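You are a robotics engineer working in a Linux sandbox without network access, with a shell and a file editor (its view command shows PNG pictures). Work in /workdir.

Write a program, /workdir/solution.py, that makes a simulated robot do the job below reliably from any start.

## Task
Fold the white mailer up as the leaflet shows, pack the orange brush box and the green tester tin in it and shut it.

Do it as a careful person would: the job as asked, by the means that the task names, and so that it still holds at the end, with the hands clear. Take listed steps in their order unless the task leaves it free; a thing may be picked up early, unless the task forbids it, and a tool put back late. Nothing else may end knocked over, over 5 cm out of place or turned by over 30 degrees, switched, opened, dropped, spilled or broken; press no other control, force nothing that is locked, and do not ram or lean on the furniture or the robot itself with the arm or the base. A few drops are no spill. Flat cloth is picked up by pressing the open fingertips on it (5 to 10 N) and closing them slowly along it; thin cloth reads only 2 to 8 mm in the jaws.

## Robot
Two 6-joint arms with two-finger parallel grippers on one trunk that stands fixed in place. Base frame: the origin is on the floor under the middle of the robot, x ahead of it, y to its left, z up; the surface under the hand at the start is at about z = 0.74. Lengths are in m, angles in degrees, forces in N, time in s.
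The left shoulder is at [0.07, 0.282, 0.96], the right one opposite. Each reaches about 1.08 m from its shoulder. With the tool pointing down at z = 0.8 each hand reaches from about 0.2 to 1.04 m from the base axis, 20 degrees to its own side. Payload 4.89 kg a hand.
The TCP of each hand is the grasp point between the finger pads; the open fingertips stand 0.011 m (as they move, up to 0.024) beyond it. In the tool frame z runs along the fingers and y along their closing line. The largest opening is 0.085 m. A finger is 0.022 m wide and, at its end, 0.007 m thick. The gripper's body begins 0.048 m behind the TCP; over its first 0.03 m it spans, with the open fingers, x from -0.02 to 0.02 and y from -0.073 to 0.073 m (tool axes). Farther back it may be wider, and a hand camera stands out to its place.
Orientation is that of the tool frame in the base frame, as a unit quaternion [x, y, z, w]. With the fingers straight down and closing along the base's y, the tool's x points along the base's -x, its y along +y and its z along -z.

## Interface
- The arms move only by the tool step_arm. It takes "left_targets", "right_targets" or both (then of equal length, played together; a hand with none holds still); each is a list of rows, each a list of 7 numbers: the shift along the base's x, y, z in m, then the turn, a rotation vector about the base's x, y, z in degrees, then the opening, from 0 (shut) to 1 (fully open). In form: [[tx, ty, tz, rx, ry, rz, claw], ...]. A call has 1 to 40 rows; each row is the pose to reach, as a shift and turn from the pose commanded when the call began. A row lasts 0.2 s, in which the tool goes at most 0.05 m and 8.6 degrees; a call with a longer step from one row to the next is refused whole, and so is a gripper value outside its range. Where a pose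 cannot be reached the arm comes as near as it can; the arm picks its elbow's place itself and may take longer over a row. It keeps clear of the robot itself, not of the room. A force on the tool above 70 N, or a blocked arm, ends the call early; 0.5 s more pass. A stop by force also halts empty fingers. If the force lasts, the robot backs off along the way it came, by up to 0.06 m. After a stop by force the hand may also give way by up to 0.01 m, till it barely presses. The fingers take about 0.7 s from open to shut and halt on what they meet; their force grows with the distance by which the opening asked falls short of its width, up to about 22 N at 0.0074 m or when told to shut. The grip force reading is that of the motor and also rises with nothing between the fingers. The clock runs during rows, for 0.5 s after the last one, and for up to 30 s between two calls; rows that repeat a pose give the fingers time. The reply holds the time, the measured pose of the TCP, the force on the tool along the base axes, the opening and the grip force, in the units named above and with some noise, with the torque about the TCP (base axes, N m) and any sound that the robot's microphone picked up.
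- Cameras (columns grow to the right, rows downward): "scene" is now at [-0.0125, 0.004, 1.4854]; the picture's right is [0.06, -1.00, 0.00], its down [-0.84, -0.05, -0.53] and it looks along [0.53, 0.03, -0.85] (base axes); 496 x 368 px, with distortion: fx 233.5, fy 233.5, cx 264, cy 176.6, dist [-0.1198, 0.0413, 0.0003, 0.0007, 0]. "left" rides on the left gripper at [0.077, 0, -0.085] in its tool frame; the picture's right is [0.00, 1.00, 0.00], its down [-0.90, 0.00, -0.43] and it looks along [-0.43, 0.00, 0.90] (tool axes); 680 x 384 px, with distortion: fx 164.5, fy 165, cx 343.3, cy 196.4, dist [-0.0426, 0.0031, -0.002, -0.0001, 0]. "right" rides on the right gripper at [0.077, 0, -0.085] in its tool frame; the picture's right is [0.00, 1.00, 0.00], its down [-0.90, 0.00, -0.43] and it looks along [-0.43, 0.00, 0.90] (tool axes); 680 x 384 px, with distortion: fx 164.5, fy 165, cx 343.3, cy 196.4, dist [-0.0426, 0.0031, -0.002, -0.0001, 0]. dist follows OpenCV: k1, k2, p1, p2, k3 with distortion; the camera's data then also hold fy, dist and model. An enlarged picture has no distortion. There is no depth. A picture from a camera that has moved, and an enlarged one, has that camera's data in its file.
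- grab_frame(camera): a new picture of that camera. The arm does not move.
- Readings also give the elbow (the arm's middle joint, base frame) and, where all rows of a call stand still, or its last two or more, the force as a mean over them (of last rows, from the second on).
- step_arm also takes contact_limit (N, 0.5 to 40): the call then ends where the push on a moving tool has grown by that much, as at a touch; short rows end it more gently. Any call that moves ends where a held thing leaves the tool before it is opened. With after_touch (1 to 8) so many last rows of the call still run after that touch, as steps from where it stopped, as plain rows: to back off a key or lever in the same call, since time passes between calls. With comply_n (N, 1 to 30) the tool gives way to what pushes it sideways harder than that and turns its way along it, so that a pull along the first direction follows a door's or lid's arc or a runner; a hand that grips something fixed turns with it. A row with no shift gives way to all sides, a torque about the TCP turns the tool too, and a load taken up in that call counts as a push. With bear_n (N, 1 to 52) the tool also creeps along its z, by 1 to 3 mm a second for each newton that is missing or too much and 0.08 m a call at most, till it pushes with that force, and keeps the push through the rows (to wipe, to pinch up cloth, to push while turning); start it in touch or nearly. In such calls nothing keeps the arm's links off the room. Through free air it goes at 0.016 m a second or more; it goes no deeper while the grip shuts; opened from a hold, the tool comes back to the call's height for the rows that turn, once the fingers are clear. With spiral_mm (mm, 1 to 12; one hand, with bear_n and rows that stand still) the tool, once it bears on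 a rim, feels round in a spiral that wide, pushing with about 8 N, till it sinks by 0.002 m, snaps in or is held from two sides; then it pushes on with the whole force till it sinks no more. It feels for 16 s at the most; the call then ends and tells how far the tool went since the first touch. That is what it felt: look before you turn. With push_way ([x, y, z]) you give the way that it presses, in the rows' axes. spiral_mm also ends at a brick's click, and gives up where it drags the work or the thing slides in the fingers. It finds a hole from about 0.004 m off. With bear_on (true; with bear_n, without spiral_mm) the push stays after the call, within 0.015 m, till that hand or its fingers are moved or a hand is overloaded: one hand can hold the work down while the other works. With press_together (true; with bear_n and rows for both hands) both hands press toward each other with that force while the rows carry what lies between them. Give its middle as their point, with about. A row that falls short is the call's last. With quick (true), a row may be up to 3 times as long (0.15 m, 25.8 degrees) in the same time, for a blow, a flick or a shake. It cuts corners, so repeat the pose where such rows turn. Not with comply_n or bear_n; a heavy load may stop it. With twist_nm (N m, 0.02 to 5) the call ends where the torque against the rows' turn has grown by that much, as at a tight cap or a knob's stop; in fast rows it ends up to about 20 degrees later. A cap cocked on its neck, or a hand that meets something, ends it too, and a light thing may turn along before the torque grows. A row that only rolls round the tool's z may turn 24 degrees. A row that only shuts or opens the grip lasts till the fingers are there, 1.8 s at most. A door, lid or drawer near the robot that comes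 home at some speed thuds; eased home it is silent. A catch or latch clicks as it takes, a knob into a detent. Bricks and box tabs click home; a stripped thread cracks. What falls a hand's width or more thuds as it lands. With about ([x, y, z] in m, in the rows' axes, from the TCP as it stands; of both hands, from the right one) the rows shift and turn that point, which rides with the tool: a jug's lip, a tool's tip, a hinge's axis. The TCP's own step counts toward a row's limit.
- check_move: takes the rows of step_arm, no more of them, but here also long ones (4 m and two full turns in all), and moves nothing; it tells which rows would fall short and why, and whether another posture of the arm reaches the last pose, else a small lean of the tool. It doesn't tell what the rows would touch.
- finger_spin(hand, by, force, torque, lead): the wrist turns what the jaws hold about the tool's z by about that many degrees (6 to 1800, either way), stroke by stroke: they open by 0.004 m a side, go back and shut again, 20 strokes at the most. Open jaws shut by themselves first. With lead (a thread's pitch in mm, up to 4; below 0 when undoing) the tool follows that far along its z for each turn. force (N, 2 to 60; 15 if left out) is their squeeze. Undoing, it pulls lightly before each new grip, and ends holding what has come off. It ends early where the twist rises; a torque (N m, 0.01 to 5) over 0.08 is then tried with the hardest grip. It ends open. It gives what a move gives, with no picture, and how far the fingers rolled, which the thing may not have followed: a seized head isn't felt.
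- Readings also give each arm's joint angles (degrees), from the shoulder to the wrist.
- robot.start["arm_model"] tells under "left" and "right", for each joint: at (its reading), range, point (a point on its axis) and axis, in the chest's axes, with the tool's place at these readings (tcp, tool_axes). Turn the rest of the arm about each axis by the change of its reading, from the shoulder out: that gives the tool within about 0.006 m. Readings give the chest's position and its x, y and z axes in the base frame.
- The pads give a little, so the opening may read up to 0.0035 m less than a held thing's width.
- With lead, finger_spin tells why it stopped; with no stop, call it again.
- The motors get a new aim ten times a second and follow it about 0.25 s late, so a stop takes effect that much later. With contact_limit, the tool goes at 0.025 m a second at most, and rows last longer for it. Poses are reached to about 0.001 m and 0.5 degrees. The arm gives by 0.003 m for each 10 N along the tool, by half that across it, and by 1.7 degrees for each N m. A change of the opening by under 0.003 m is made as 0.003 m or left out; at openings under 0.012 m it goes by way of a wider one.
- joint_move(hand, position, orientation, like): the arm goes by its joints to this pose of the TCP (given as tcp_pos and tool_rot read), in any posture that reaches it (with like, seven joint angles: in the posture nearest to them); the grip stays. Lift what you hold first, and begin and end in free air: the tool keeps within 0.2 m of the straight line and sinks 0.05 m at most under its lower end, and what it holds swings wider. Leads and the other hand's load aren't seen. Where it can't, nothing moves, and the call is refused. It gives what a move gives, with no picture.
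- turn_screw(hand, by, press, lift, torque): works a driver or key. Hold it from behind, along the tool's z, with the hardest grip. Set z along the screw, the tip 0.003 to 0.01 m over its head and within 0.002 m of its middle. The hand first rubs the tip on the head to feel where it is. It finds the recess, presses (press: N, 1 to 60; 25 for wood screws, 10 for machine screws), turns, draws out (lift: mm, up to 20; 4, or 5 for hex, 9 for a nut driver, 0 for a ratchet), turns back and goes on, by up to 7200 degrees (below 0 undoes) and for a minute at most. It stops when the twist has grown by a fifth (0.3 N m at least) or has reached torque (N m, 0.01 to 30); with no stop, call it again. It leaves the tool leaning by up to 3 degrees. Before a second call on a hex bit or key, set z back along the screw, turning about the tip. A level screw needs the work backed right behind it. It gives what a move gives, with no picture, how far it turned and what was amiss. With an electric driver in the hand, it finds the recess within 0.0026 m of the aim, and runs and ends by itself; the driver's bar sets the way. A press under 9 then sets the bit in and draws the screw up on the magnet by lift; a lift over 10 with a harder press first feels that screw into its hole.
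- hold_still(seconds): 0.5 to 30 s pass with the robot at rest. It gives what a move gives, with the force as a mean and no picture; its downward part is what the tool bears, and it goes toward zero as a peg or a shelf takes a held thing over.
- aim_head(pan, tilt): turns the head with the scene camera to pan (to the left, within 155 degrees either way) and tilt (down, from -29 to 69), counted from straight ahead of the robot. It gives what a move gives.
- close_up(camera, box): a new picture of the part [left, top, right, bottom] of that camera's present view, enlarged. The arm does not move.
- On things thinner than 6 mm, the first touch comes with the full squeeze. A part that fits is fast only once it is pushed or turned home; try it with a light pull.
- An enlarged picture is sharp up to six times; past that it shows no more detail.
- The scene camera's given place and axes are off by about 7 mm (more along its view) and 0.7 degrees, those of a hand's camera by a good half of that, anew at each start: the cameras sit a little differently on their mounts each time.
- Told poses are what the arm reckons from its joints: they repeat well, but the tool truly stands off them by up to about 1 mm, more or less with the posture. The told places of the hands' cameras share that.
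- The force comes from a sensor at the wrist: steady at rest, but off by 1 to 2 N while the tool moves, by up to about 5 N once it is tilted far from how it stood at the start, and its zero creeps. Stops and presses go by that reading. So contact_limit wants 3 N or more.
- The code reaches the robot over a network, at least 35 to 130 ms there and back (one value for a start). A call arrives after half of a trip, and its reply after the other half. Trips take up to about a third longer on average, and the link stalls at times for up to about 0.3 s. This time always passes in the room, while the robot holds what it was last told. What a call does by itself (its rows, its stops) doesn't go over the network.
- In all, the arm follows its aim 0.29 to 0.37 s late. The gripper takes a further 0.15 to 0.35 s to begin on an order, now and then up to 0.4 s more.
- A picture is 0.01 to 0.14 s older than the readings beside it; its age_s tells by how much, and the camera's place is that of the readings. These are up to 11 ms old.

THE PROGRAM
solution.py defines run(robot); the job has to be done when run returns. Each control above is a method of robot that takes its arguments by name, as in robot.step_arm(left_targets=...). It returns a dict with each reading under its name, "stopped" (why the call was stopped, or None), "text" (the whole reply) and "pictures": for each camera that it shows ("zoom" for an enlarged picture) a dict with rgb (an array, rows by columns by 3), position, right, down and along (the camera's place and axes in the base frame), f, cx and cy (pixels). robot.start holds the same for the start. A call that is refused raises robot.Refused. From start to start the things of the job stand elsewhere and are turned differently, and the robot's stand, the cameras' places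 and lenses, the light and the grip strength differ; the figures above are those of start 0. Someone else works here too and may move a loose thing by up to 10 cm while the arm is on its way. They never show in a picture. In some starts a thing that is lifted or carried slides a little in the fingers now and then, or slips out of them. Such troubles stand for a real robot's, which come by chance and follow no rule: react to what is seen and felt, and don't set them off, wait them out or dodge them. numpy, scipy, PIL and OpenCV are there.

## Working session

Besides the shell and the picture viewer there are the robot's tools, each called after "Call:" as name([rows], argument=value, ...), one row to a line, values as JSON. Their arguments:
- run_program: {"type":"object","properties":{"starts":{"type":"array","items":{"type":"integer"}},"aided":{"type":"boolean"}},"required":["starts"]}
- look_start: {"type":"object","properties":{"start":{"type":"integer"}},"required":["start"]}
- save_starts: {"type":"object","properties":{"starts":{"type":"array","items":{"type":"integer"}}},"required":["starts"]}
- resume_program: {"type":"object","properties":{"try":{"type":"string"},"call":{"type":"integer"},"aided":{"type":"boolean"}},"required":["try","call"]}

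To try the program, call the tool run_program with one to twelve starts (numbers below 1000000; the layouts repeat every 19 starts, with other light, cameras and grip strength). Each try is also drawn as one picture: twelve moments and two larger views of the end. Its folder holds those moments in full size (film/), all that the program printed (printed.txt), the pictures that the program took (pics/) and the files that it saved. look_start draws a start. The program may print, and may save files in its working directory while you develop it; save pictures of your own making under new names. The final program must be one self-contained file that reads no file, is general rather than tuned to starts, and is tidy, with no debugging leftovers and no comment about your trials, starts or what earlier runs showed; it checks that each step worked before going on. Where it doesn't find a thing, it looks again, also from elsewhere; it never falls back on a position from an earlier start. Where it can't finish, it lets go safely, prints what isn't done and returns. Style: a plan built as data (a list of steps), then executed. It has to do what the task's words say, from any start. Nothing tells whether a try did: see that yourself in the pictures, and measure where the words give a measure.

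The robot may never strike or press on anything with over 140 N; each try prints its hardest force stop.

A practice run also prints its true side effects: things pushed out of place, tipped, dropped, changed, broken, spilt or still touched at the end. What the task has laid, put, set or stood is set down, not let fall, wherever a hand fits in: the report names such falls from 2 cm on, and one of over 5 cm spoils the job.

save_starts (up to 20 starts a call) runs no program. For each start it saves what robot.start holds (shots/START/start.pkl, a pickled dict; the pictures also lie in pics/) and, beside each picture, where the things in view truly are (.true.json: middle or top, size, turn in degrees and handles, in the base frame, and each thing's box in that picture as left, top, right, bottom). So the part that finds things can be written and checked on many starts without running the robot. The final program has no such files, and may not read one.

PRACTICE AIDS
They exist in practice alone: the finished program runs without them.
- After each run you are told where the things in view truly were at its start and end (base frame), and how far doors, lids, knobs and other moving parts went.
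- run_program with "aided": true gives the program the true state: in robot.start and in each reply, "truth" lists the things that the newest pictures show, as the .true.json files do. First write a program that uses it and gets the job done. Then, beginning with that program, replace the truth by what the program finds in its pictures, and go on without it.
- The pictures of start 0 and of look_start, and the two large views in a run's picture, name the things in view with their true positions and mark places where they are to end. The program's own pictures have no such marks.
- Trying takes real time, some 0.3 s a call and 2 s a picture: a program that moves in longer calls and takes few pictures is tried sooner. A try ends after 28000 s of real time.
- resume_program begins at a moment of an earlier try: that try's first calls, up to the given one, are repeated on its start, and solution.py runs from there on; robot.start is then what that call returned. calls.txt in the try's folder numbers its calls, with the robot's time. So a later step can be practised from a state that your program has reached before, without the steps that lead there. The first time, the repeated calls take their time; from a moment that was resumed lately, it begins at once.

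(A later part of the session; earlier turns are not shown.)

```bash
cd /workdir; ls; ls runs | tail -15; wc -l src/*.py; head -c 6000 runs/063_start63/log.txt
```

```text
__pycache__
dev
pics
runs
shots
solution.py
src
start0
062_start69
062_start70
062_start72
062_start73
062_start74
063_start59
063_start60
063_start62
063_start63
063_start66
063_start68
063_start71
063_start72
063_start74
063_start75
   130 src/a_geo.py
   133 src/b_arms.py
    13 src/build.py
   104 src/c_card.py
   293 src/d_view.py
   132 src/e_things.py
    86 src/f_table.py
   115 src/g_poses.py
   219 src/h_layout.py
    33 src/i_eyes.py
   564 src/j_job.py
    66 src/k_run.py
    10 src/ld.py
    13 src/t1.py
     5 src/t10.py
     6 src/t11.py
     3 src/t12.py
    25 src/t13.py
    16 src/t14.py
    34 src/t15.py
     9 src/t16.py
    11 src/t17.py
    21 src/t18.py
    22 src/t19.py
    10 src/t2.py
    10 src/t20.py
    15 src/t21.py
    10 src/t22.py
    11 src/t23.py
    11 src/t24.py
    17 src/t25.py
    12 src/t26.py
    25 src/t27.py
    10 src/t28.py
    31 src/t29.py
    17 src/t3.py
    11 src/t30.py
    10 src/t31.py
    14 src/t4.py
    13 src/t5.py
    13 src/t6.py
    43 src/t7.py
    12 src/t8.py
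    15 src/t9.py
    41 src/t_common.py
    11 src/x1.py
    17 src/x2.py
    24 src/x_collect.py
   120 src/z_dev.py
  2586 total
  find6 orang find [ 4.7 -3.   0.   0.1]
  find8 green find [-0.2 -9.3  0.5  0. ]
  find9 green find [ 0.  -9.   0.5  0. ]
  blank [351.6  37.7 -86.5] z 740.0 A [384.  24. -90.] C [472.   8. -85.]
0 #36 53s find the mailer and the  ok F1@32 
  set down [-0.1  0.1  3.6] [0.3 0.9 0.5]
  look82 [ 0.1 -0.1 -0. ] moved 3  | front 89/None
1 #82 163s raise the front wall ok F8@74 
  find84 orang find [ 0.5  3.7  0.  -0.5]
  find98 orang find [ 0.5  3.7  0.  -0.5]
  look122 [ 0.6 -0.3 -0.4] moved 2  | back 52/None
2 #122 262s lift the lid ok F4@106 Lfe -7 front 87 Rfe -7
  find124 orang find [ 0.5  3.7  0.  -0.5]
  find139 orang find [ 0.4  3.7  0.  -0.5]
  look155 [-0.4  0.1 -0. ] moved 0  | back 84/None
3 #155 345s stand the back wall up ok F3@153 back 48
  find157 orang find [ 0.5  3.7  0.  -0.5]
  look178 [-1.2  0.4  0.4] moved 2  | Lfe 92/None Lbe 98/None
4 #178 410s fold in the left ears ok F2@176 back 82
  find180 orang find [ 0.5  3.7  0.  -0.5]
  look183 [-0.7  0.4 -0.1] moved 0 Lbe 98/86 | 
  look201 [-0.6  0.6  0.3] moved 1  | Rfe 87/None Rbe 84/None
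5 #201 478s fold in the right ears ok F4@192 Lbe 86 back 75 Lfe 86
  find203 orang find [ 0.5  3.7  0.  -0.5]
  look232 [-0.4 -0.3  0.5] moved 2  | Louter 90/None
6 #232 558s fold the left side wall  ok F7@219 Ltop 73 Rbe 85 Rfe 89
  look233 [-1.4 -0.4  0.8] moved 1 Ltop 90/73 | 
  find234 orang find [ 0.5  3.7  0.  -0.5]
  look237 [-0.9 -0.2  0.5] moved 0 Ltop 90/73 Linner 90/105 | 
  !253 heard: click, click
  look260 [-0.8  0.3  0.1] moved 2 Ltop 90/53 Linner 90/61 Louter 90/51 | Router 89/None
7 #260 625s fold the right side wall ok F8@250 Linner 61 Ltop 53 Lbe 90 Louter 51 back 89 Lfe 90
  look261 [-0.8  0.   0.1] moved 0 Ltop 90/53 Linner 90/61 Louter 90/51 | 
  find262 orang find [ 0.5  3.7  0.  -0.5]
  set down [ -0.8 -10.4   9.8] [0.2 0.  1.5]
  look280 [-0.4  0.1  0.1] moved 2 Linner 90/61 | 
  look286 [-0.5 -0.6 -0.2] moved 4 Ltop 90/53 Linner 90/61 | 
  packed True [ -2.2 -25.6   1.6] yaw 0
8 #289 692s pack the brush box ok F2@279 Lfe 86 lid -1 Rbe 89 Router 90 Rtop 89 Rinner 91
  look290 [-0.8 -0.6  0.1] moved 0 Ltop 90/53 Linner 90/61 Louter 90/51 | 
  look300 [-0.8 -0.5  0.1] moved 0 Ltop 90/53 Louter 90/51 Linner 90/61 | 
  set down [ 0.3 20.5  8.8] [ 0.1 -1.5  0. ]
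  look307 [-0.4  0.1  0.4] moved 5 Ltop 90/53 Linner 90/61 Louter 90/49 | 
  packed True [-4.  20.2  1.6] yaw -5
9 #310 732s pack the tester tin ok F3@298 Lbe 86
  look311 [-0.5 -0.2  0.4] moved 0 Ltop 90/53 Linner 90/61 Louter 90/49 | 
  look326 [-1.3 -0.4  0. ] moved 2 Ltop 90/53 Linner 90/61 Louter 90/49 | flap 63/None
10 #326 772s fold the flap ok F4@318 
  look327 [-1.3 -0.3  0. ] moved 0 Ltop 90/53 Linner 90/61 Louter 90/49 | 
  look329 [-1.  -0.3  0.2] moved 0 Linner 90/61 | 
  look342 [0.1 0.7 0.3] moved 1 Ltop 90/56 Lwing 100/89 Linner 90/61 Louter 90/49 | Lwing 100/89.0
11 #342 819s fold in the left wing ok F3@334 Ltop 56 Lwing 89 lid 2 flap 59
  look343 [-0.3  1.  -0.1] moved 0 Ltop 90/56 Lwing 100/89 Linner 90/61 | 
  look345 [0.2 0.8 0.4] moved 1 Lwing 100/89 Linner 90/61 Ltop 90/56 Louter 90/49 | 
  look358 [-0.4  0.7 -0.2] moved 0 Ltop 90/56 Lwing 100/89 Linner 90/61 Louter 90/49 | Rwing 89/89.8
12 #358 867s fold in the right wing ok F3@353 lid -1 Rwing 90
  look359 [-0.6  0.1 -0.1] moved 1 Ltop 90/56 Lwing 100/89 Linner 90/61 Louter 90/49 | 
  look361 [-0.3  0.2 -0. ] moved 0 Lwing 100/89 Ltop 90/56 Linner 90/61 Louter 90/49 | 
  look378 [ 0.7  0.5 -0.4] moved 45 Lwing 100/57 Ltop 90/50 Linner 90/68 | lid 17/None
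  shut 18 62 / 14.0 67.9
  look382 [ 0.7  0.4 -0.3] moved 0 Lwing 100/57 Ltop 90/50 Linner 90/68 | 
  look384 [0.6 0.2 0.2] moved 0 Lwing 100/57 Linner 90/68 Ltop 90/50 Louter 90/49 | 
tuck the lid in: the left hand does not hold what it should
letting go: the left hand has lost what it held
  look392 [0.3 0.9 0.3] moved 36 Ltop 90/51 Lwing 95/58 Linner 90/67 | lid 20/None
  shut 21 62 / 17.5 67.8
  look396 [0.3 0.9 0.3] moved 0 Ltop 90/51 Lwing 97/58 Linner 90/67 | 
  look398 [ 0.3  0.5 -0.1] moved 0 Lwing 97/58 Ltop 90/51 Linner 90/67 Louter 90/49 | 
  look413 [-0.4  0.1 -0.5] moved 19 Ltop 90/47 Lwing 96/28 Rwing 97/90 Linner 90/72 | lid 89/None
  shut 90 90.0 / 41.9 67.9
13 #416 1026s tuck the lid in ok F63@369 Linner 72 Ltop 47 Lwing 28 lid 42 flap 68
  look417 [-0.2  0.3 -0.5] moved 0 Ltop 90/47 Lwing 96/28 Rwing 97/90 Linner 90/72 | 
press the lid shut: the mailer does not look as it should
  look425 [ 0.  -0.3 -0. ] moved 30 Rwing 97/90 Ltop 90/47 Lwing 93/29 | lid 89/None
  shut 90 90.0 / 42.1 67.9
14 #428 1050s press the lid shut ok F2@426 Linner 78
END Linner 78 Ltop 47 Lbe 87 Louter 49 Lwing 29 back 88 Lfe 87 lid 42 Rbe 89 Router 90 Rwing 90 front 90 Rtop 89 flap 68 Rinner 90 Rfe 90 real 2583
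```

```bash
cd /workdir/src; cat j_job.py
```

```text
# ---------------------------------------------------------------- the job

class Job:
    """What the robot knows of the mailer and the things, and the skills that it works them with."""

    def __init__(self, robot):
        self.robot, self.arms, self.eyes = robot, Arms(robot, TABLE_HEIGHT), Eyes(robot)
        self.mailer, self.angles, self.things, self.packed = None, {}, {}, set()
        self.layout, self.tabs_home = None, dict.fromkeys(HANDS, 0)

    # ---- finding

    def survey(self):
        """Find the blank, feel the table's height, set the cameras right and map the table."""
        for hand in HANDS:
            self.arms.rest(hand)
        self.mailer = self.find_blank()
        self.things = {thing: self.find(thing) for thing in (BRUSH, TIN)}
        self.mailer = Frame(*self.mailer.place, self.feel_table())
        self.set_cameras()
        self.things = {thing: self.find(thing) for thing in self.things}
        self.layout = Layout(Table(self.eyes.view("scene"), self.mailer, self.things), self.mailer, self.robot.start)

    def find_blank(self):
        middle = Frame(470, -40, -90, TABLE_HEIGHT)
        for pan, tilt in ((0, 56), (20, 50), (-20, 50), (0, 64)):
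            view = self.eyes.aim(pan, tilt)
            blank = find_mailer(view, card_cues(view, middle.origin), middle, {}, 340, 180)
            view = self.eyes.zoom(blank.to_base(FLAT_RIM), 50)
            cues = card_cues(view, blank.to_base(60 * V))
            blank = find_mailer(view, cues, blank, {}, 20, 3)
            if np.mean(edge_support(view, cues, blank, {}, 12)[RIM_CUT] > 0) > 0.6:
                return blank
        raise Trouble("the white mailer is nowhere to be seen")

    def feel_table(self):
        """The table's height, from a touch on the blank where no thing lies."""
        places = self.mailer.to_base([[0, 0, 0], [0, 80, 0], [0, 160, 0]])
        place = max(places, key=lambda place: min(
            130, *(np.linalg.norm(place - frame.origin) for frame in self.things.values())))
        hand = "left" if place[1] > 0 else "right"
        self.arms.frame = Frame(*place[:2], -90, place[2])
        touch = Pose(0 * Z, tool())
        self.arms.come(hand, touch.by(z=35))
        if not self.arms.move(hand, touch.by(z=-30), step=2, contact_limit=3):
            raise Trouble("no table is felt under the blank")
        self.arms.bear(hand, 3, -Z)
        height = self.arms.measured(hand).tip[2] - CARD
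        self.arms.rest(hand)
        return height

    def set_cameras(self):
        views = [("scene", self.eyes.zoom(self.mailer.to_base(FLAT_RIM), 50))]
        x, y, z = self.mailer.to_base(60 * V)
        self.arms.frame = Frame(np.clip(x, 400, 560), np.clip(y, -50, 50), -90, z)
        for hand in HANDS:
            for u, height, camera in ((150, 150, -90), (0, 110, -20), (-100, 150, -90), (0, 110, -160)):
                pose = Pose([u, 0, height], tool(camera=camera), FULL_OPENING).of(hand)
                (self.arms.come if u > 0 else self.arms.travel)(hand, pose)
                views.append((hand, self.eyes.view(hand)))
            self.arms.rest(hand)
        views.append(("scene", self.eyes.zoom(self.mailer.to_base(FLAT_RIM), 50)))
        mailer, fixes, agreement = calibrate(views, self.mailer)
        if agreement < 0.55:
            raise Trouble("the pictures of the blank do not agree")
        self.mailer, self.eyes.fixes = mailer, fixes

    def sights(self, thing):
        """Views in which to seek a thing, each with the point to seek around and how far."""
        def from_above(place):
            self.arms.frame = Frame(np.clip(place[0], 380, 600), place[1], -90, height)
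            return self.view_from("left" if place[1] > 0 else "right", Pose(TRAVEL_HEIGHT * Z, tool(), FULL_OPENING))

        height = self.mailer.origin[2]
        last = middle = np.array([520, -40, height])
        if thing in self.things:
            last = self.things[thing].origin
            yield self.eyes.zoom(last[None], 150), last, 120
            yield from_above(last), last, 200
        yield self.eyes.view("scene"), middle, 480
        quarters = sorted((np.array([x, y, height]) for x in (420, 640) for y in (180, -280)),
                          key=lambda quarter: np.linalg.norm(quarter - last))
        for quarter in quarters:
            yield self.eyes.zoom(quarter[None], 200), quarter, 250
        for quarter in quarters:
            yield from_above(quarter), quarter, 280

    def find(self, thing):
        for view, around, reach in self.sights(thing):
            frame = find_thing(view, thing, around, reach)
            if frame and view is self.eyes.scene:
                frame = find_thing(self.eyes.zoom(frame.origin[None], 150), thing, frame.origin, 60)
            if frame:
                return frame
        raise Trouble(f"the {thing.name} is nowhere to be seen")

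    def card_points(self, unfolded=()):
        """Points all over the mailer as it is folded now, or with these panels laid open."""
        turns, shifts = fold({**self.angles, **dict.fromkeys(unfolded, 0)})
        flat = np.array([[u, v, 0] for u in range(-195, 196, 15) for v in range(-105, 260, 15)])
        owner = np.concatenate([panel_at(flat), RIM_PANEL])
        points = np.einsum("nij,nj->ni", turns[owner], np.vstack([flat, RIM_POINTS])) + shifts[owner]
        return self.mailer.to_base(points[owner >= 0])

    def look(self, *doubtful):
        """Bring the mailer's place and folds up to date; gives how far it has moved."""
        def read(margin, reach, turn, least):
            view = self.eyes.zoom(np.vstack([self.card_points(), self.card_points(doubtful)]), margin)
            frame, angles, seen = read_mailer(view, self.mailer, self.angles, doubtful, reach, turn)
            found = seen > (least if gap_between(self.mailer, frame) < 8 else 0.75)
            if found:
                self.mailer, self.angles, self.arms.frame = frame, angles, frame
            return found

        before, close, half_hidden = self.mailer, (40, 60, 15), 0.6 if doubtful else 0.3
        if read(*close, 0.6) or ((read(170, 140, 45, half_hidden) or read(400, 320, 180, half_hidden))
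                                 and read(*close, half_hidden)):
            return gap_between(before, self.mailer)
        raise Trouble("the mailer does not look as it should")

    def hides(self, frame):
        """Whether the mailer stands between the head and that place."""
        card = self.card_points() - frame.origin
        sight = unit(self.eyes.scene.eye - frame.origin)
        return (np.linalg.norm(np.cross(card[card[:, 2] > 60], sight), axis=1) < 30).any()

    def view_from(self, hand, pose):
        self.arms.come(hand, pose.of(hand))
        view = self.eyes.view(hand)
        self.arms.rest(hand)
        return view

    # ---- checking

    def is_folded(self, wanted):
        """Whether these panels stand at least at these angles."""
        self.look(*wanted)
        return all(self.angles[name] >= least for name, least in wanted.items())

    def is_boxed(self, hand):
        return self.angles.get(f"{hand} outer", 0) > 80

    def is_locked(self, hand):
        """A side wall springs back by a third unless its two tabs, which click home, hold it."""
        locked = self.is_folded({f"{hand} outer": 74 if self.tabs_home[hand] >= 2 else 86})
        if locked:
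            self.angles.update(locked_angles(hand))
        return locked

    def is_packed(self, thing):
        self.look()
        frame = find_thing(self.view_from("right", LOOK_INSIDE), thing, self.mailer.to_base(CARD * Z), 75)
        self.packed.discard(thing)
        if not frame or (np.abs(self.mailer.from_base(frame.origin)[:2]) > (70, 45)).any():
            return False
        self.things[thing] = frame
        self.packed.add(thing)
        v = self.mailer.from_base(frame.to_base(thing.outline))[:, 1]
        return v.max() < -7 if thing is BRUSH else v.min() > -35

    def is_shut(self, least):
        """From the head, a lid that has sprung up looks much like a shut one, so a hand looks from the side."""
        self.look("lid")
        view = self.view_from("right", LOOK_AT_LID)
        self.angles = seek_fold(view, card_cues(view, self.mailer.origin), self.mailer, self.angles, "lid")
        return self.angles["lid"] >= least

    # ---- the things

    def pick_up(self, thing, hand, grip):
        """Look at the thing from close by, take it and lift it a little; gives the pose in which it was taken."""
        arms, expected = self.arms, self.things[thing]
        arms.frame = expected
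        arms.come(hand, grip.by(z=42))
        for _ in range(3):
            before, seen = self.things[thing], self.seen_from(hand, thing, self.things[thing], 130)
            if not seen:
                raise Trouble(f"the {hand} hand does not see the {thing.name}")
            arms.frame = self.things[thing] = seen
            if gap_between(expected, seen) > 40:
                raise Trouble(f"the {thing.name} has been moved")
            arms.travel(hand, grip.by(z=36))
            if gap_between(before, seen) < 6:
                break
        arms.travel(hand, grip.by(z=19))
        if arms.move(hand, grip, step=4, contact_limit=5):
            raise Trouble(f"the fingers met something beside the {thing.name}")
        arms.grasp(hand, thing.width - 7, thing.width - 5, thing.width + 3)
        held = arms.at(hand)
        arms.move(hand, held.by(z=25), step=10)
        lifted = Frame(*arms.frame.place, arms.frame.origin[2] + 25)
        if thing is BRUSH and gap_between(lifted, self.seen_from(hand, thing, lifted, 60) or lifted) > 12:
            raise Trouble(f"the {thing.name} is not held by its middle")
        return held

    def seen_from(self, hand, thing, expected, reach):
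        """The thing's frame if this hand's camera shows it, turned as nearly as can be like the one expected."""
        seen = find_thing(self.eyes.view(hand), thing, expected.origin, reach)
        return seen and Frame(*seen.origin[:2], expected.yaw + (thing is BRUSH) * wrap(seen.yaw - expected.yaw, 180),
                              expected.origin[2])

    def set_down(self, thing, hand, pose, opening):
        """Lower the thing till it stands, which must be with the hand at about that pose, and let it go."""
        touched = self.arms.move(hand, pose.by(z=-7), step=4, contact_limit=3.5)
        if not touched or self.arms.felt(hand).tip[2] > pose.tip[2] + 13:
            raise Trouble(f"the {thing.name} does not come to stand where it should")
        self.arms.release(hand, opening)

    def obstacles(self, thing):
        others = [frame.to_base(other.outline + other.height * Z) for other, frame in self.things.items()
                  if other is not thing]
        return np.vstack([self.card_points(), *others])

    def park(self, thing, shapes):
        """Take the thing off these shapes."""
        layout, frame = self.layout, self.things[thing]
        shapes = shapes + [other_frame.to_base(rectangle(other.length / 2 + 25, -other.width / 2 - 25, other.width / 2 + 25))
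                           for other, other_frame in self.things.items() if other is not thing]
        choices = []
        for hand in HANDS:
            taking, grip = layout.best_grip(thing, frame, hand, self.obstacles(thing))
            setting, spot = layout.parking(thing, frame, hand, grip, layout.table.room(shapes))
            choices.append((taking + setting, hand, grip, spot))
        _, hand, grip, spot = min(choices)
        card = self.card_points()
        way = np.linspace(frame.origin, spot.origin, 20)
        crossed = np.linalg.norm((card[:, None] - way)[..., :2], axis=-1).min(1) < thing.length / 2 + 25
        held = self.pick_up(thing, hand, grip)
        lifted = held.by(z=25 + (card[crossed, 2] - frame.origin[2]).max(initial=0))
        self.arms.move(hand, lifted, step=20)
        self.arms.frame = spot
        self.arms.move(hand, lifted, step=15, turn=5)
        self.arms.move(hand, held.by(z=25), step=15)
        self.set_down(thing, hand, held, thing.width + 22)
        self.things[thing] = spot
        self.arms.rest(hand)

    def clear_way(self, stage):
        shapes = self.layout.swept(self.mailer, stage)
        room = self.layout.table.room(shapes)
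        loose = [thing for thing in self.things if thing not in self.packed]
        for thing in loose:
            if not self.hides(self.things[thing]):
                self.things[thing] = self.find(thing)
        for thing in loose:
            if self.layout.table.top.read(room, self.things[thing].to_base(thing.outline)).min() < 5:
                self.park(thing, shapes)
        self.arms.frame = self.mailer

    def put_in(self, thing, v, opening):
        """Lay the thing on the mailer's floor at that v."""
        arms, outside = self.arms, thing not in self.packed
        frame = self.things[thing] = self.find(thing) if outside else self.things[thing]
        laid = thing_grip(thing).opened(thing.width - 7).by(v=v, z=CARD)
        beside = laid.by(u=155 + thing.length / 2, v=-8, z=25)

        def way_from(hand, start):
            return self.layout.way_around(self.mailer, hand, thing, start, beside.of(hand), self.obstacles(thing))

        def choice(hand):
            taking, grip = self.layout.best_grip(thing, frame, hand, self.obstacles(thing))
            lifted = self.mailer.pose_from_base(frame.pose_to_base(grip.opened(laid.opening).by(z=25)))
            return taking + outside * way_from(hand, lifted)[0], hand, grip

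        _, hand, grip = min(map(choice, HANDS))
        self.pick_up(thing, hand, grip)
        arms.frame = self.mailer
        if outside:
            for _ in range(3):
                arms.move(hand, *way_from(hand, arms.at(hand))[1], step=20, turn=6)
                if self.look() < 8:
                    break
            self.follow(hand, beside.by(u=-25), beside.by(u=-45, z=41), laid.by(v=-8, z=66), step=15)
        arms.travel(hand, arms.at(hand).at_height(laid.tip[2] + 66), laid.by(z=66).of(hand), step=15)
        self.set_down(thing, hand, laid.of(hand), opening)
        self.packed.add(thing)
        arms.move(hand, arms.at(hand).by(v=-5, z=50), arms.at(hand).by(v=-35, z=90), step=15)
        arms.rest(hand)

    def pack_brush(self):
        """The fingers fit in only around the middle, so the brush box is laid there and pushed forward."""
        if BRUSH not in self.packed or self.mailer.from_base(self.things[BRUSH].to_base(BRUSH.outline))[:, 1].max() > 14:
            self.put_in(BRUSH, -11, 40)
        self.approach("right", BEHIND_BRUSH.by(u=170, v=-60, z=90))
        self.follow("right", BEHIND_BRUSH.by(v=-60, z=90), BEHIND_BRUSH.by(v=-10, z=60), BEHIND_BRUSH.by(z=16), step=15)
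        if self.follow("right", BEHIND_BRUSH, step=4, contact_limit=4):
            raise Trouble("the fingers do not get behind the brush box")
        self.follow("right", BEHIND_BRUSH.by(v=-25), step=3)
        self.follow("right", BEHIND_BRUSH.by(v=-18), BEHIND_BRUSH.by(v=-45, z=90), step=15)
        self.arms.rest("right")

    def pack_tin(self):
        self.put_in(TIN, 20, 66)

    # ---- holding and moving the mailer

    def withdraw(self, hand, u=0, v=0, z=0):
        """Step away, u counted toward the hand's own side, and go to rest."""
        self.arms.move(hand, self.arms.at(hand).by(SIDE[hand] * u, v, z), step=15)
        self.arms.rest(hand)

    def approach(self, hand, *path):
        """Come close to the mailer and make sure that it is still there."""
        self.arms.come(hand, *(pose.of(hand) for pose in path))
        if self.look() > 8:
            raise Trouble("the mailer has been moved")

    def follow(self, hand, *path, **options):
        return self.arms.move(hand, *(pose.of(hand) for pose in path), **options)

    def hold_down(self, hand, pose, force):
        self.approach(hand, pose.by(z=25))
        self.follow(hand, pose.by(z=3), step=8)
        self.arms.bear(hand, force, -Z, bear_on=True)

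    def pinch(self, hand, pose):
        self.follow(hand, pose, step=15)
        self.arms.grasp(hand, 0, CARD / 2, 3 * CARD)
        return pose.opened(0)

    def grip_front(self, hand):
        pose = front_grip(self.angles["front"], self.is_boxed(hand))
        beside, *way = front_way(pose)
        self.approach(hand, beside)
        self.follow(hand, *way, step=20)
        return self.pinch(hand, pose)

    def release_front(self, hand):
        self.arms.release(hand, 26)
        self.follow(hand, *reversed(front_way(self.arms.at(hand).of(hand))), step=15)
        self.arms.rest(hand)

    def grip_lid(self, hand, height=130):
        pose = lid_grip(self.angles["back"], height)
        self.approach(hand, pose.back(110))
        self.pinch(hand, pose)
        self.tilt_lid(hand, 90, height)

    def tilt_lid(self, hand, angle, height=130):
        self.follow(hand, lid_grip(angle, height).opened(0), step=4, turn=2)

    def release_lid(self, hand):
        self.arms.release(hand, 44)
        self.arms.move(hand, self.arms.at(hand).back(110), step=15)
        self.arms.rest(hand)

    def carry_mailer(self, stage):
        """Take the mailer by its front wall toward its spot, a quarter turn at a time."""
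        path = [self.mailer, *self.layout.carry_path(self.mailer, stage)[:9]]
        hand = min(HANDS, key=lambda hand: sum(self.layout.grip_cost(frame, hand, pose.of(hand))
                                               for frame in path for pose in FRONT_HOLD))
        grip = self.grip_front(hand)
        for frame in path:
            self.arms.frame = self.mailer = frame
            self.follow(hand, grip.by(z=2), step=10, turn=3)
        self.follow(hand, grip)
        self.release_front(hand)

    def prepare(self, stage):
        """See to it that nothing is in the way and, while it has a wall to be held by, that the mailer is at its spot."""
        for _ in range(5):
            self.look()
            if not stage:
                return
            fixed = self.angles.get("front", 0) < 60 or self.angles.get("lid", 0) > 20
            placed = self.layout.accepts(stage, self.mailer) or fixed
            if not (placed and all(map(self.is_boxed, HANDS))):
                self.clear_way(stage)
            if placed:
                return
            self.carry_mailer(stage)
        raise Trouble("the mailer does not come to its place")

    # ---- folding

    def raise_front(self):
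        """Ride a fingertip up the front wall's edge, then push the wall over far enough to stay up."""
        arms, hand = self.arms, self.layout.hand_at_front(self.mailer)
        self.hold_down(OTHER[hand], FLOOR_HOLD, 35)
        angle = self.angles.get("front", 0)
        arms.come(hand, FRONT_EDGE.by(v=-3, z=12).of(hand))
        if angle < 10:
            if not any(self.loosen_front(hand) for _ in range(4)):
                raise Trouble("the front wall slips off the finger")
            angle = 11.5
        self.follow(hand, FRONT_EDGE.by(v=52 - 53 * cos(angle), z=np.clip(53 * sin(angle) - 9, 1.5, 30)), step=8)
        if angle < 48:
            arms.bear(hand, 4, V)
            self.ride_edge(hand, angle, 62, 5)
        if self.follow(hand, *(Pose([25, v, z], tool()) for v, z in ((-75, 36), (-60, 28), (-34, 28), (-27.5, 24))), step=4, contact_limit=18):
            raise Trouble("the front wall does not give")
        arms.wait(10)
        self.follow(hand, Pose([25, -34, 30], tool()), Pose([25, -85, 45], tool()), step=10)
        self.withdraw(hand, v=-10, z=30)
        self.withdraw(OTHER[hand], z=25)
        self.angles.update({"front": 85, "left front ear": -7, "right front ear": -7})

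    def loosen_front(self, hand):
        """Bend the flat front wall up a little by its edge; tells whether the edge stayed on the finger."""
        arms = self.arms
        self.follow(hand, FRONT_EDGE.by(z=4), step=8)
        idle = arms.force(hand)
        self.follow(hand, FRONT_EDGE.by(z=-4), step=1, contact_limit=3)
        arms.bear(hand, 4, V, *[arms.at(hand).by(z=0.3)] * 7)
        arms.bear(hand, 11, V)
        self.ride_edge(hand, 0, 30, 11)
        stayed = (idle - arms.force(hand)) @ V > 3
        self.follow(hand, FRONT_EDGE.by(v=-3, z=27), FRONT_EDGE.by(v=-3, z=12), step=10)
        return stayed

    def ride_edge(self, hand, start, end, force):
        here = self.arms.at(hand)
        self.arms.bear(hand, force, V, *(here.by(v=53 * (cos(start) - cos(angle)), z=53 * (sin(angle) - sin(start)))
                                         for angle in np.arange(start + 2.3, end, 2.3)))

    def lift_lid(self):
        """Tip the mailer by its front wall, get the other hand under the lid and swing that up."""
        hand = self.layout.hand_for(self.mailer, LIFT_WORK)
        other = OTHER[hand]
        grip = self.grip_front(other)
        self.arms.come(hand, LID_WEDGE.by(u=95, v=25, z=50).of(hand))
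        self.follow(other, grip.turned(V, 17, 197 * U), step=4, turn=2)
        self.follow(hand, LID_WEDGE.by(u=85, v=22), LID_WEDGE, step=10)
        self.follow(other, grip, step=4, turn=2)
        self.arms.release(other, 26)
        self.follow(other, grip.opened(26).by(z=50), MIDDLE_HOLD.by(z=75), MIDDLE_HOLD.by(z=25), step=20)
        self.follow(other, MIDDLE_HOLD.by(z=3), step=8)
        self.arms.bear(other, 20, -Z, bear_on=True)
        self.bend_back(hand, 15, 100)
        self.withdraw(other, v=-15, z=75)

    def stand_back(self):
        hand = self.layout.hand_for(self.mailer, BACK_WORK)
        self.hold_down(OTHER[hand], SIDE_HOLD, 25)
        start = max(self.angles["back"] - 10, 15)
        self.arms.come(hand, lid_push(start).by(u=130).of(hand), lid_push(start).of(hand))
        self.bend_back(hand, start, 150)
        self.withdraw(OTHER[hand], z=25)

    def bend_back(self, hand, start, end):
        """Push the lid over to that angle; the back wall springs back by a good two fifths."""
        self.follow(hand, *map(lid_push, [*np.arange(start, end, 15), end]), step=8)
        self.arms.wait(10)
        self.angles["back"] = 0.57 * end
        self.follow(hand, *map(lid_push, np.linspace(end, self.angles["back"] - 20, 7)), step=15)
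        self.withdraw(hand, u=130)

    def fold_ears(self, hand):
        self.grip_front(OTHER[hand])
        self.arms.come(hand, ear_push(-1, -25).by(u=35, z=10).of(hand))
        for end, name in ((-1, "front"), (1, "back")):
            self.follow(hand, ear_push(end, -25).by(u=35, z=5), ear_push(end, -25), step=20)
            self.follow(hand, *(ear_push(end, angle) for angle in range(0, 151, 15)), step=6)
            self.arms.wait(6)
            self.follow(hand, *(ear_push(end, angle) for angle in range(135, 59, -15)), ear_push(end, 60).by(u=45, z=5), step=10)
            self.angles[f"{hand} {name} ear"] = 86
        self.withdraw(hand, u=30, z=30)
        self.release_front(OTHER[hand])

    def fold_side(self, hand):
        """Stand the side up, roll its inner wall over the ears and press its two tabs home."""
        arms, other, clicks = self.arms, OTHER[hand], self.arms.clicks
        self.grip_lid(other)
        if self.angles.get(f"{hand} inner", 0) < 40:
            self.raise_side(hand)
            self.follow(hand, *map(side_roll, range(15, 91, 15)), step=3, turn=3)
        else:
            arms.come(hand, side_roll(90).by(u=50, z=40).of(hand))
            self.follow(hand, side_roll(90).by(u=50, z=-4), side_roll(90).by(u=15, z=-4), side_roll(90), step=5)
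        self.follow(hand, *map(side_roll, (100, 110, 120, 135, 150, 160)), step=3, turn=3)
        pinch = side_roll(180)
        pinch = Pose([83.4, *pinch.tip[1:]], pinch.axes)
        self.follow(hand, side_roll(170), pinch.opened(8), *[pinch] * 7, step=2)
        self.follow(hand, *[pinch.opened(35)] * 4, pinch.opened(35).by(z=60))
        self.angles.update(locked_angles(hand))
        if arms.clicks < clicks + 2:
            self.follow(hand, WALL_SEAT.by(z=25), WALL_SEAT.by(z=2), step=15)
        for force in (5, 10, 15):
            if arms.clicks < clicks + 2:
                arms.bear(hand, force, -Z)
        self.tabs_home[hand] = arms.clicks - clicks
        arms.move(hand, arms.at(hand).at_height(90))
        self.withdraw(hand, u=100, v=-35, z=30)
        self.release_lid(other)

    def raise_side(self, hand):
        """Tip the mailer by its lid to get a finger under the side, and stand that up."""
        other = OTHER[hand]
        pivot = 86 if self.is_boxed(other) else 197
        self.arms.come(hand, SIDE_WEDGE.by(u=49, z=32).of(hand))
        upright = lid_grip(90).opened(0)
        self.follow(other, upright.turned(V, math.degrees(36 / (197 + pivot)), pivot * U), step=4, turn=2)
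        self.follow(hand, SIDE_WEDGE.by(u=34), SIDE_WEDGE, step=10)
        self.follow(other, upright, step=4, turn=2)
        self.tilt_lid(other, 78)
        self.follow(hand, *(side_push(angle, 45 * (angle > 60)) for angle in range(15, 91, 15)), step=6)
        self.tilt_lid(other, 90)

    def fold_flap(self):
        hand = self.layout.hand_for(self.mailer, FLAP_WORK)
        self.grip_lid(OTHER[hand], 112)
        self.arms.come(hand, flap_push(-25).by(u=60, z=45).of(hand), flap_push(-25).of(hand))
        self.follow(hand, *map(flap_push, range(0, 106, 15)), step=5)
        self.arms.wait(6)
        self.follow(hand, *map(flap_push, range(90, 29, -15)), step=10)
        self.withdraw(hand, u=130, z=20)
        self.release_lid(OTHER[hand])
        self.angles["flap"] = 58

    def fold_wing(self, hand):
        self.grip_front(OTHER[hand])
        self.arms.come(hand, wing_push(-25).by(u=70, z=30).of(hand), wing_push(-25).of(hand))
        self.follow(hand, *map(wing_push, [*range(0, 170, 15), 172]), step=5)
        self.arms.wait(6)
        self.follow(hand, *map(wing_push, range(165, 59, -15)), step=10)
        self.withdraw(hand, u=100, z=40)
        self.release_front(OTHER[hand])
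        self.angles[f"{hand} wing"] = 90

    def tuck_lid(self):
        """Draw the lid down by its flap, so that the flap slips in behind the front wall."""
        hand = self.layout.hand_for(self.mailer, TUCK_WORK)
        other = OTHER[hand]
        self.approach(other, BACKSTOP.by(u=120, v=35, z=40))
        self.follow(other, BACKSTOP.by(v=15), step=20)
        self.follow(other, BACKSTOP, step=5)
        lid, flap = max(self.angles.get("lid", 0), 0), self.angles["flap"]
        start = flap_tuck(lid, flap - 12).of(hand)
        self.arms.come(hand, start.by(z=40), start)
        self.follow(hand, *(flap_tuck(max(lid - 2, np.interp(angle, [65, 76, 85, 97, 108, 112], [0, 15, 30, 45, 55, 60])), angle)
                            for angle in range(64, 113, 4)), step=4)
        self.follow(hand, flap_tuck(64, 112), flap_tuck(68, 112), step=3)
        self.follow(hand, lid_lower(69, -10, 58), lid_lower(71, 0, 68), step=2, turn=2)
        self.follow(hand, *(lid_lower(angle, 0, 68) for angle in (75, 80, 85, 89)), step=2)
        self.arms.wait(6)
        self.withdraw(hand, z=40)
        self.follow(other, BACKSTOP.by(v=20))
        self.withdraw(other, u=120, v=10, z=60)
        self.angles.update({"lid": 87, "flap": 93})

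    def press_lid(self):
        self.approach("right", LID_PRESS.by(z=25))
        self.follow("right", LID_PRESS.by(z=8), LID_PRESS.by(z=-1.5), LID_PRESS, step=2)
        self.arms.wait(6)
        self.withdraw("right", z=40)
        self.angles.update({"lid": 90, "flap": 90})

    # ---- when a step goes wrong

    def let_go(self):
        """Put back or release whatever is held, and take both hands away."""
        arms = self.arms
        for hand in HANDS:
            arms.adopt(hand)
        for hand in sorted(HANDS, key=lambda hand: hand in arms.loads):
            if hand in arms.loads and arms.opening(hand) > 15:
                arms.retrace(hand)
            if hand in arms.loads:
                arms.release(hand, min(FULL_OPENING, arms.opening(hand) + 14))
            if arms.at(hand).tip[2] < TRAVEL_HEIGHT - 5:
                arms.move(hand, arms.at(hand).back(90), step=10)
            arms.rest(hand)
```

```bash
cd /workdir/src; cat b_arms.py g_poses.py k_run.py
```

```text
# ---------------------------------------------------------------- the arms

FULL_OPENING = 85
TRAVEL_HEIGHT = 235


class Arms:
    """Moves the hands along poses that are given in self.frame."""

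    def __init__(self, robot, table):
        self.robot, self.reading = robot, robot.start
        self.frame = Frame(0, 0, -90, table)
        self.aims = {hand: self.measured(hand) for hand in HANDS}
        self.loads, self.trails, self.clicks = {}, {hand: [] for hand in HANDS}, 0

    def take(self, reply):
        self.reading = reply
        self.clicks += sum(line.count("click") for line in reply["text"].splitlines() if "heard" in line)
        return reply

    def opening(self, hand):
        return min(FULL_OPENING, 1000 * self.reading[hand + "_opening"])

    def measured(self, hand):
        axes = Rotation.from_quat(self.reading[hand + "_tool_rot"]).as_matrix()
        tcp, opening = 1000 * np.array(self.reading[hand + "_tcp_pos"]), self.opening(hand)
        return Pose(tcp + tip_reach(opening) * axes[:, 2], axes, opening)

    def at(self, hand):
        """The pose that the hand was last sent to."""
        return self.frame.pose_from_base(self.aims[hand])

    def felt(self, hand):
        """The pose that the hand has."""
        return self.frame.pose_from_base(self.measured(hand))

    def force(self, hand):
        return self.reading[hand + "_force"] @ self.frame.axes

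    def adopt(self, hand):
        """Count further moves from where the hand is, keeping the opening asked."""
        real, asked = self.measured(hand), self.aims[hand].opening
        self.aims[hand] = Pose(real.tcp + tip_reach(asked) * real.axes[:, 2], real.axes, asked)

    def rows(self, hand, path, step, turn):
        rows, last = [], self.aims[hand]
        for pose in map(self.frame.pose_to_base, path):
            length = max(np.linalg.norm(pose.tip - last.tip), np.linalg.norm(pose.tcp - last.tcp))
            angle = np.linalg.norm(turn_between(last.axes, pose.axes))
            count = math.ceil(max(length / step, angle / turn, 0.5) - 1e-6)
            rows += [last.toward(pose, (i + 1) / count) for i in range(count)]
            last = pose
        return rows

    def targets(self, hand, rows):
        start = self.aims[hand]
        return [[*map(float, (row.tcp - start.tcp) / 1000), *map(float, turn_between(start.axes, row.axes)),
                 float(np.clip(row.opening / FULL_OPENING, 0, 1))] for row in rows]

    def move(self, hand, *path, step=30, turn=8, **options):
        """Go along the path. Tells whether a touch that was asked for ended the move."""
        rows = self.rows(hand, path, step, turn)
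        for _ in range(len(rows) // 20 + 5):
            targets = self.targets(hand, rows[:40])
            while max(np.linalg.norm(target[3:6]) for target in targets) > 150:
                targets.pop()
            sent = rows[:len(targets)]
            stopped = self.take(self.robot.step_arm(**{hand + "_targets": targets}, **options))["stopped"]
            done = int(np.argmin([np.linalg.norm(row.tcp - self.measured(hand).tcp) for row in sent])) if stopped else len(sent)
            self.aims[hand] = sent[min(done, len(sent) - 1)]
            self.trails[hand] += sent[:done]
            if stopped or "bear_n" in options:
                self.adopt(hand)
            self.check_loads()
            if stopped and "as much as was asked" in stopped:
                return True
            if stopped and "held thing" not in stopped:
                raise Trouble(f"the {hand} hand was stopped: {stopped}")
            rows = rows[done:]
            if not rows:
                return False
        raise Trouble(f"the {hand} hand was stopped again and again")

    def check_loads(self):
        for hand, least in list(self.loads.items()):
            if self.opening(hand) < least:
                del self.loads[hand]
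                raise Trouble(f"the {hand} hand has lost what it held")

    def travel(self, hand, *path, **options):
        """Go through free air and make sure that the hand has arrived."""
        for _ in range(3):
            self.move(hand, *path, **options)
            self.adopt(hand)
            if np.linalg.norm(self.at(hand).tip - path[-1].tip) < 2.5:
                return
            path = path[-1:]
        raise Trouble(f"the {hand} hand does not reach its place")

    def grasp(self, hand, opening, least, most):
        """Shut the fingers toward that opening on what must keep them between least and most apart."""
        self.move(hand, *[self.at(hand).opened(opening)] * 5)
        self.loads[hand], self.trails[hand] = least, [self.aims[hand]]
        if not least < self.opening(hand) < most:
            raise Trouble(f"the {hand} hand does not hold what it should")

    def retrace(self, hand):
        """Go back the way that the hand came since it took hold."""
        self.move(hand, *map(self.frame.pose_from_base, reversed(self.trails[hand])))

    def release(self, hand, opening):
        self.loads.pop(hand, None)
        self.move(hand, *[self.at(hand).opened(opening)] * 4)

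    def bear(self, hand, force, way, *path, **options):
        """Push that hard along way, where the hand is or while it follows the path."""
        way = [float(part) for part in self.frame.axes @ way]
        self.move(hand, *(path or [self.at(hand)] * 8), bear_n=force, push_way=way, **options)

    def wait(self, seconds):
        self.take(self.robot.hold_still(seconds=seconds))

    def come(self, hand, *path, **options):
        """From the hand's resting place, come down from above to the first pose and go on."""
        self.travel(hand, path[0].at_height(max(TRAVEL_HEIGHT, path[0].tip[2])), *path, **options)

    def rest(self, hand):
        """Go up, and to the side where the hand hides nothing from the head."""
        aside = Pose([420, -420 * SIDE[hand], self.frame.origin[2] + TRAVEL_HEIGHT], tool(camera=180), FULL_OPENING)
        here = self.at(hand)
        self.travel(hand, here.at_height(max(TRAVEL_HEIGHT, here.tip[2])), self.frame.pose_from_base(aside), step=45)



# ---------------------------------------------------------------- poses at the mailer (of the right hand)

FRONT_CREASE, BACK_CREASE = np.array([0, -53.5, 0.8]), np.array([0, 53.5, 0.8])
LID_CREASE = np.array([0, 51.5, 54])
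INNER_FINGER = 1


def touching(axes, opening, point, normal, finger=0):
    """The pose whose fingertip lies against the face through point; finger is its side along the tool's y."""
    profile = [(9, 0, 0), (9, 7, 0), (11, 0, 2), (11, 7, 2), (7.5, 12.5, 7)]
    corners = np.array([[face * x, side * (opening / 2 + y), -z] for x, y, z in profile for face in (-1, 1)
                        for side in ((finger,) if finger else (-1, 1))]) @ axes.T
    pad = axes[:, 1] * finger * opening / 2
    return Pose(point - pad + normal * (CARD / 2 - ((corners - pad) @ normal).min()), axes, opening)


def on_card(u, v, axes, opening):
    """The pose whose fingertips rest on card that lies flat."""
    return Pose([u, v, CARD + 11 * abs(axes[2, 0]) + (opening / 2 + 7) * abs(axes[2, 1])], axes, opening)


FLOOR_HOLD = on_card(5, 28, rot(Z, 60) @ tool(35, 0, 0), 50)
MIDDLE_HOLD = on_card(0, -8, tool(0, -12), 70)
SIDE_HOLD = on_card(170, 0, tool(30, 0, 0), 60)
FRONT_EDGE = Pose([25, -120.7, 0], tool())
LID_WEDGE = Pose([45, 232, 12.5], rot(Z, 18) @ tool(61, 0, 180))
SIDE_WEDGE = Pose([176, -3, 8.5], tool(50))
WALL_SEAT = Pose([83, -5, 58.5], tool(0, -12))
BACKSTOP = touching(rot(Z, 16) @ tool(60), 0, np.array([10, 52, 32]), V)
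LID_PRESS = Pose([0, -30, 54], tool(), 60)
BEHIND_BRUSH = Pose([0, 28, 9], tool(0, -20), 50)
LOOK_INSIDE = Pose([0, -30, 95], tool(0, 0, 0), 40)
LOOK_AT_LID = Pose([150, 45, 110], tool(35), FULL_OPENING)


def front_grip(angle, boxed=False):
    """Astride the front wall as it stands at that angle; boxed, between the side walls."""
    pose = Pose([25, -53.5, 25], tool(15, 0, 0), 24) if boxed else Pose([35, -53.5, 22], tool(25, 0, 0), 30)
    return pose.turned(U, 90 - angle, FRONT_CREASE)


def front_way(grip):
    """From beside the mailer, where the hand hides little of it, to just above that grip."""
    return [grip.by(u=80, v=-25, z=110), grip.by(v=-8, z=70), grip.by(z=45)]


def lid_grip(angle, height=130):
    return Pose([55, 53.5, height], tool(45, 0, 0), 44).turned(U, angle - 90, BACK_CREASE)


def lid_push(angle):
    """Behind the lid's far end, with the back wall at that angle."""
    along, inward = rot(U, angle).T[1:]
    gap = 10 * abs(cos(angle)) + 7.5 * sin(angle) + 14 * max(0, cos(angle))
    behind = Pose(BACK_CREASE + 48 * U + 178 * along - gap * inward - Z, tool(55, 0, 180))
    return Pose(behind.tip, behind.toward(LID_WEDGE, np.interp(angle, [20, 75], [1, 0])).axes)


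def ear_push(end, angle):
    """Outside the front ear (end -1) or the back ear (end 1), folded in by that angle."""
    along, outward = np.array([cos(angle), -end * sin(angle), 0]), np.array([sin(angle), end * cos(angle), 0])
    dodge = np.interp(angle, [60, 147], [0, 1]) * (end > 0)
    hinge = np.array([83.4, end * 54.3, 11 + 1.5 * dodge])
    return touching(tool(40, -20 * dodge), 0, hinge + np.interp(angle, [30, 80], [38, 34]) * along, outward)


def side_push(angle, opening=0):
    """Under the side panels as they rise, still in one plane, to that angle."""
    along, inward = rot(V, -angle).T[::2]
    return touching(tool(50, -np.interp(angle, [30, 90], [0, 10])), opening,
                    np.array([85.8, -3, 0.8]) + 92 * along, -inward, INNER_FINGER)


def side_roll(angle):
    """One finger turns the inner wall over by that angle while the other backs the outer wall."""
    inward, along = rot(V, -angle).T[::2] * [[-1], [1]]
    point = (np.array([85.8, -3, 54.8]) + 4.8 * rot(V, -angle / 2)[:, 2]
             + np.interp(angle, [90, 150], [33, 44]) * along)
    lean = np.interp(angle, [30, 90, 125], [50, 30, 0])
    shut = touching(tool(lean, -10), 0, point, -inward, INNER_FINGER)
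    opening = (87 - shut.tip[0]) / cos(lean) if angle >= 90 else 45
    return touching(shut.axes, opening, point, -inward, INNER_FINGER)


def wing_push(angle):
    """Outside the wing of the upright lid, folded in by that angle."""
    along, outward = np.array([cos(angle), -sin(angle), 0]), np.array([sin(angle), cos(angle), 0])
    axes = rot(Z, np.interp(angle, [0, 60, 150, 175], [12, 0, -35, -45])) @ tool(np.interp(angle, [120, 175], [50, 57]))
    return touching(axes, 0, np.array([77.5, 54, 90]) + 30 * along, outward)


def flap_push(angle):
    """Behind the flap of the upright lid, folded in by that angle."""
    outward, along = rot(U, angle).T[1:]
    return touching(tool(40, np.interp(angle, [0, 60], [15, 0])), 0, np.array([25, 53.5, 158.5]) + 34 * along, outward)


def flap_tuck(lid, flap):
    """The near finger on the flap, with lid and flap at these angles; late in the way, the far one lies on the lid."""
    outward, along = rot(U, lid + flap).T[1:]
    point = LID_CREASE + 104.5 * rot(U, lid)[:, 2] + 33 * along
    return touching(tool(0, min(-12, 48 - lid), 0), 48, point, outward, 1)


def lid_lower(lid, lean, opening):
    """The far finger on the lid at that angle, the near one clear of the flap."""
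    outward, along = rot(U, lid).T[1:]
    return touching(tool(0, lean, 0), opening, LID_CREASE + 55 * along, outward, -1)


def thing_grip(thing):
    """The hand on a thing, in the frame that it has in the mailer."""
    return Pose([0, 0, 6], tool(0, -15), 80) if thing is TIN else Pose([0, 0, 3.5], tool(0, 0, 0), 62)


# ---------------------------------------------------------------- the plan

Step = namedtuple("Step", "name stage act done")
ATTEMPTS = 4


def make_plan(job):
    """The steps in the leaflet's order. Stage tells at which spot the mailer has to be, if any."""
    def folded(wanted):
        return partial(job.is_folded, wanted)

    return [
        Step("find the mailer and the things", None, job.survey, lambda: job.layout is not None),
        Step("raise the front wall", "flat", job.raise_front, folded({"front": 72})),
        Step("lift the lid", "flat", job.lift_lid, folded({"back": 35})),
        Step("stand the back wall up", "box", job.stand_back, folded({"back": 74})),
        *(Step(f"fold in the {hand} ears", "box", partial(job.fold_ears, hand),
               folded({f"{hand} front ear": 72, f"{hand} back ear": 72})) for hand in HANDS),
        *(Step(f"fold the {hand} side wall over the ears", "box", partial(job.fold_side, hand),
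               partial(job.is_locked, hand)) for hand in HANDS),
        Step("pack the brush box", "box", job.pack_brush, partial(job.is_packed, BRUSH)),
        Step("pack the tester tin", "box", job.pack_tin, partial(job.is_packed, TIN)),
        Step("fold the flap", "box", job.fold_flap, folded({"flap": 38})),
        *(Step(f"fold in the {hand} wing", "box", partial(job.fold_wing, hand), folded({f"{hand} wing": 83}))
          for hand in HANDS),
        Step("tuck the lid in", "box", job.tuck_lid, partial(job.is_shut, 78)),
        Step("press the lid shut", None, job.press_lid, partial(job.is_shut, 86)),
    ]


def attempt(job, name, action):
    """Gives what the action gives; where it runs into trouble, the hands are freed."""
    try:
        return action()
    except (Trouble, job.robot.Refused) as trouble:
        print(f"{name}: {trouble}")
    for _ in range(3):
        try:
            return job.let_go()
        except (Trouble, job.robot.Refused) as trouble:
            print(f"letting go: {trouble}")


def carry_out(job, step):
    def act():
        if job.layout:
            job.prepare(step.stage)
        step.act()

    for _ in range(ATTEMPTS):
        attempt(job, step.name, act)
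        if attempt(job, step.name, step.done):
            return True
    return False


def run(robot):
    job = Job(robot)
    plan = make_plan(job)
    for number, step in enumerate(plan):
        if not carry_out(job, step):
            print("Not done:", "; ".join(step.name for step in plan[number:]))
            return
    print("The mailer is folded, packed and shut.")
```

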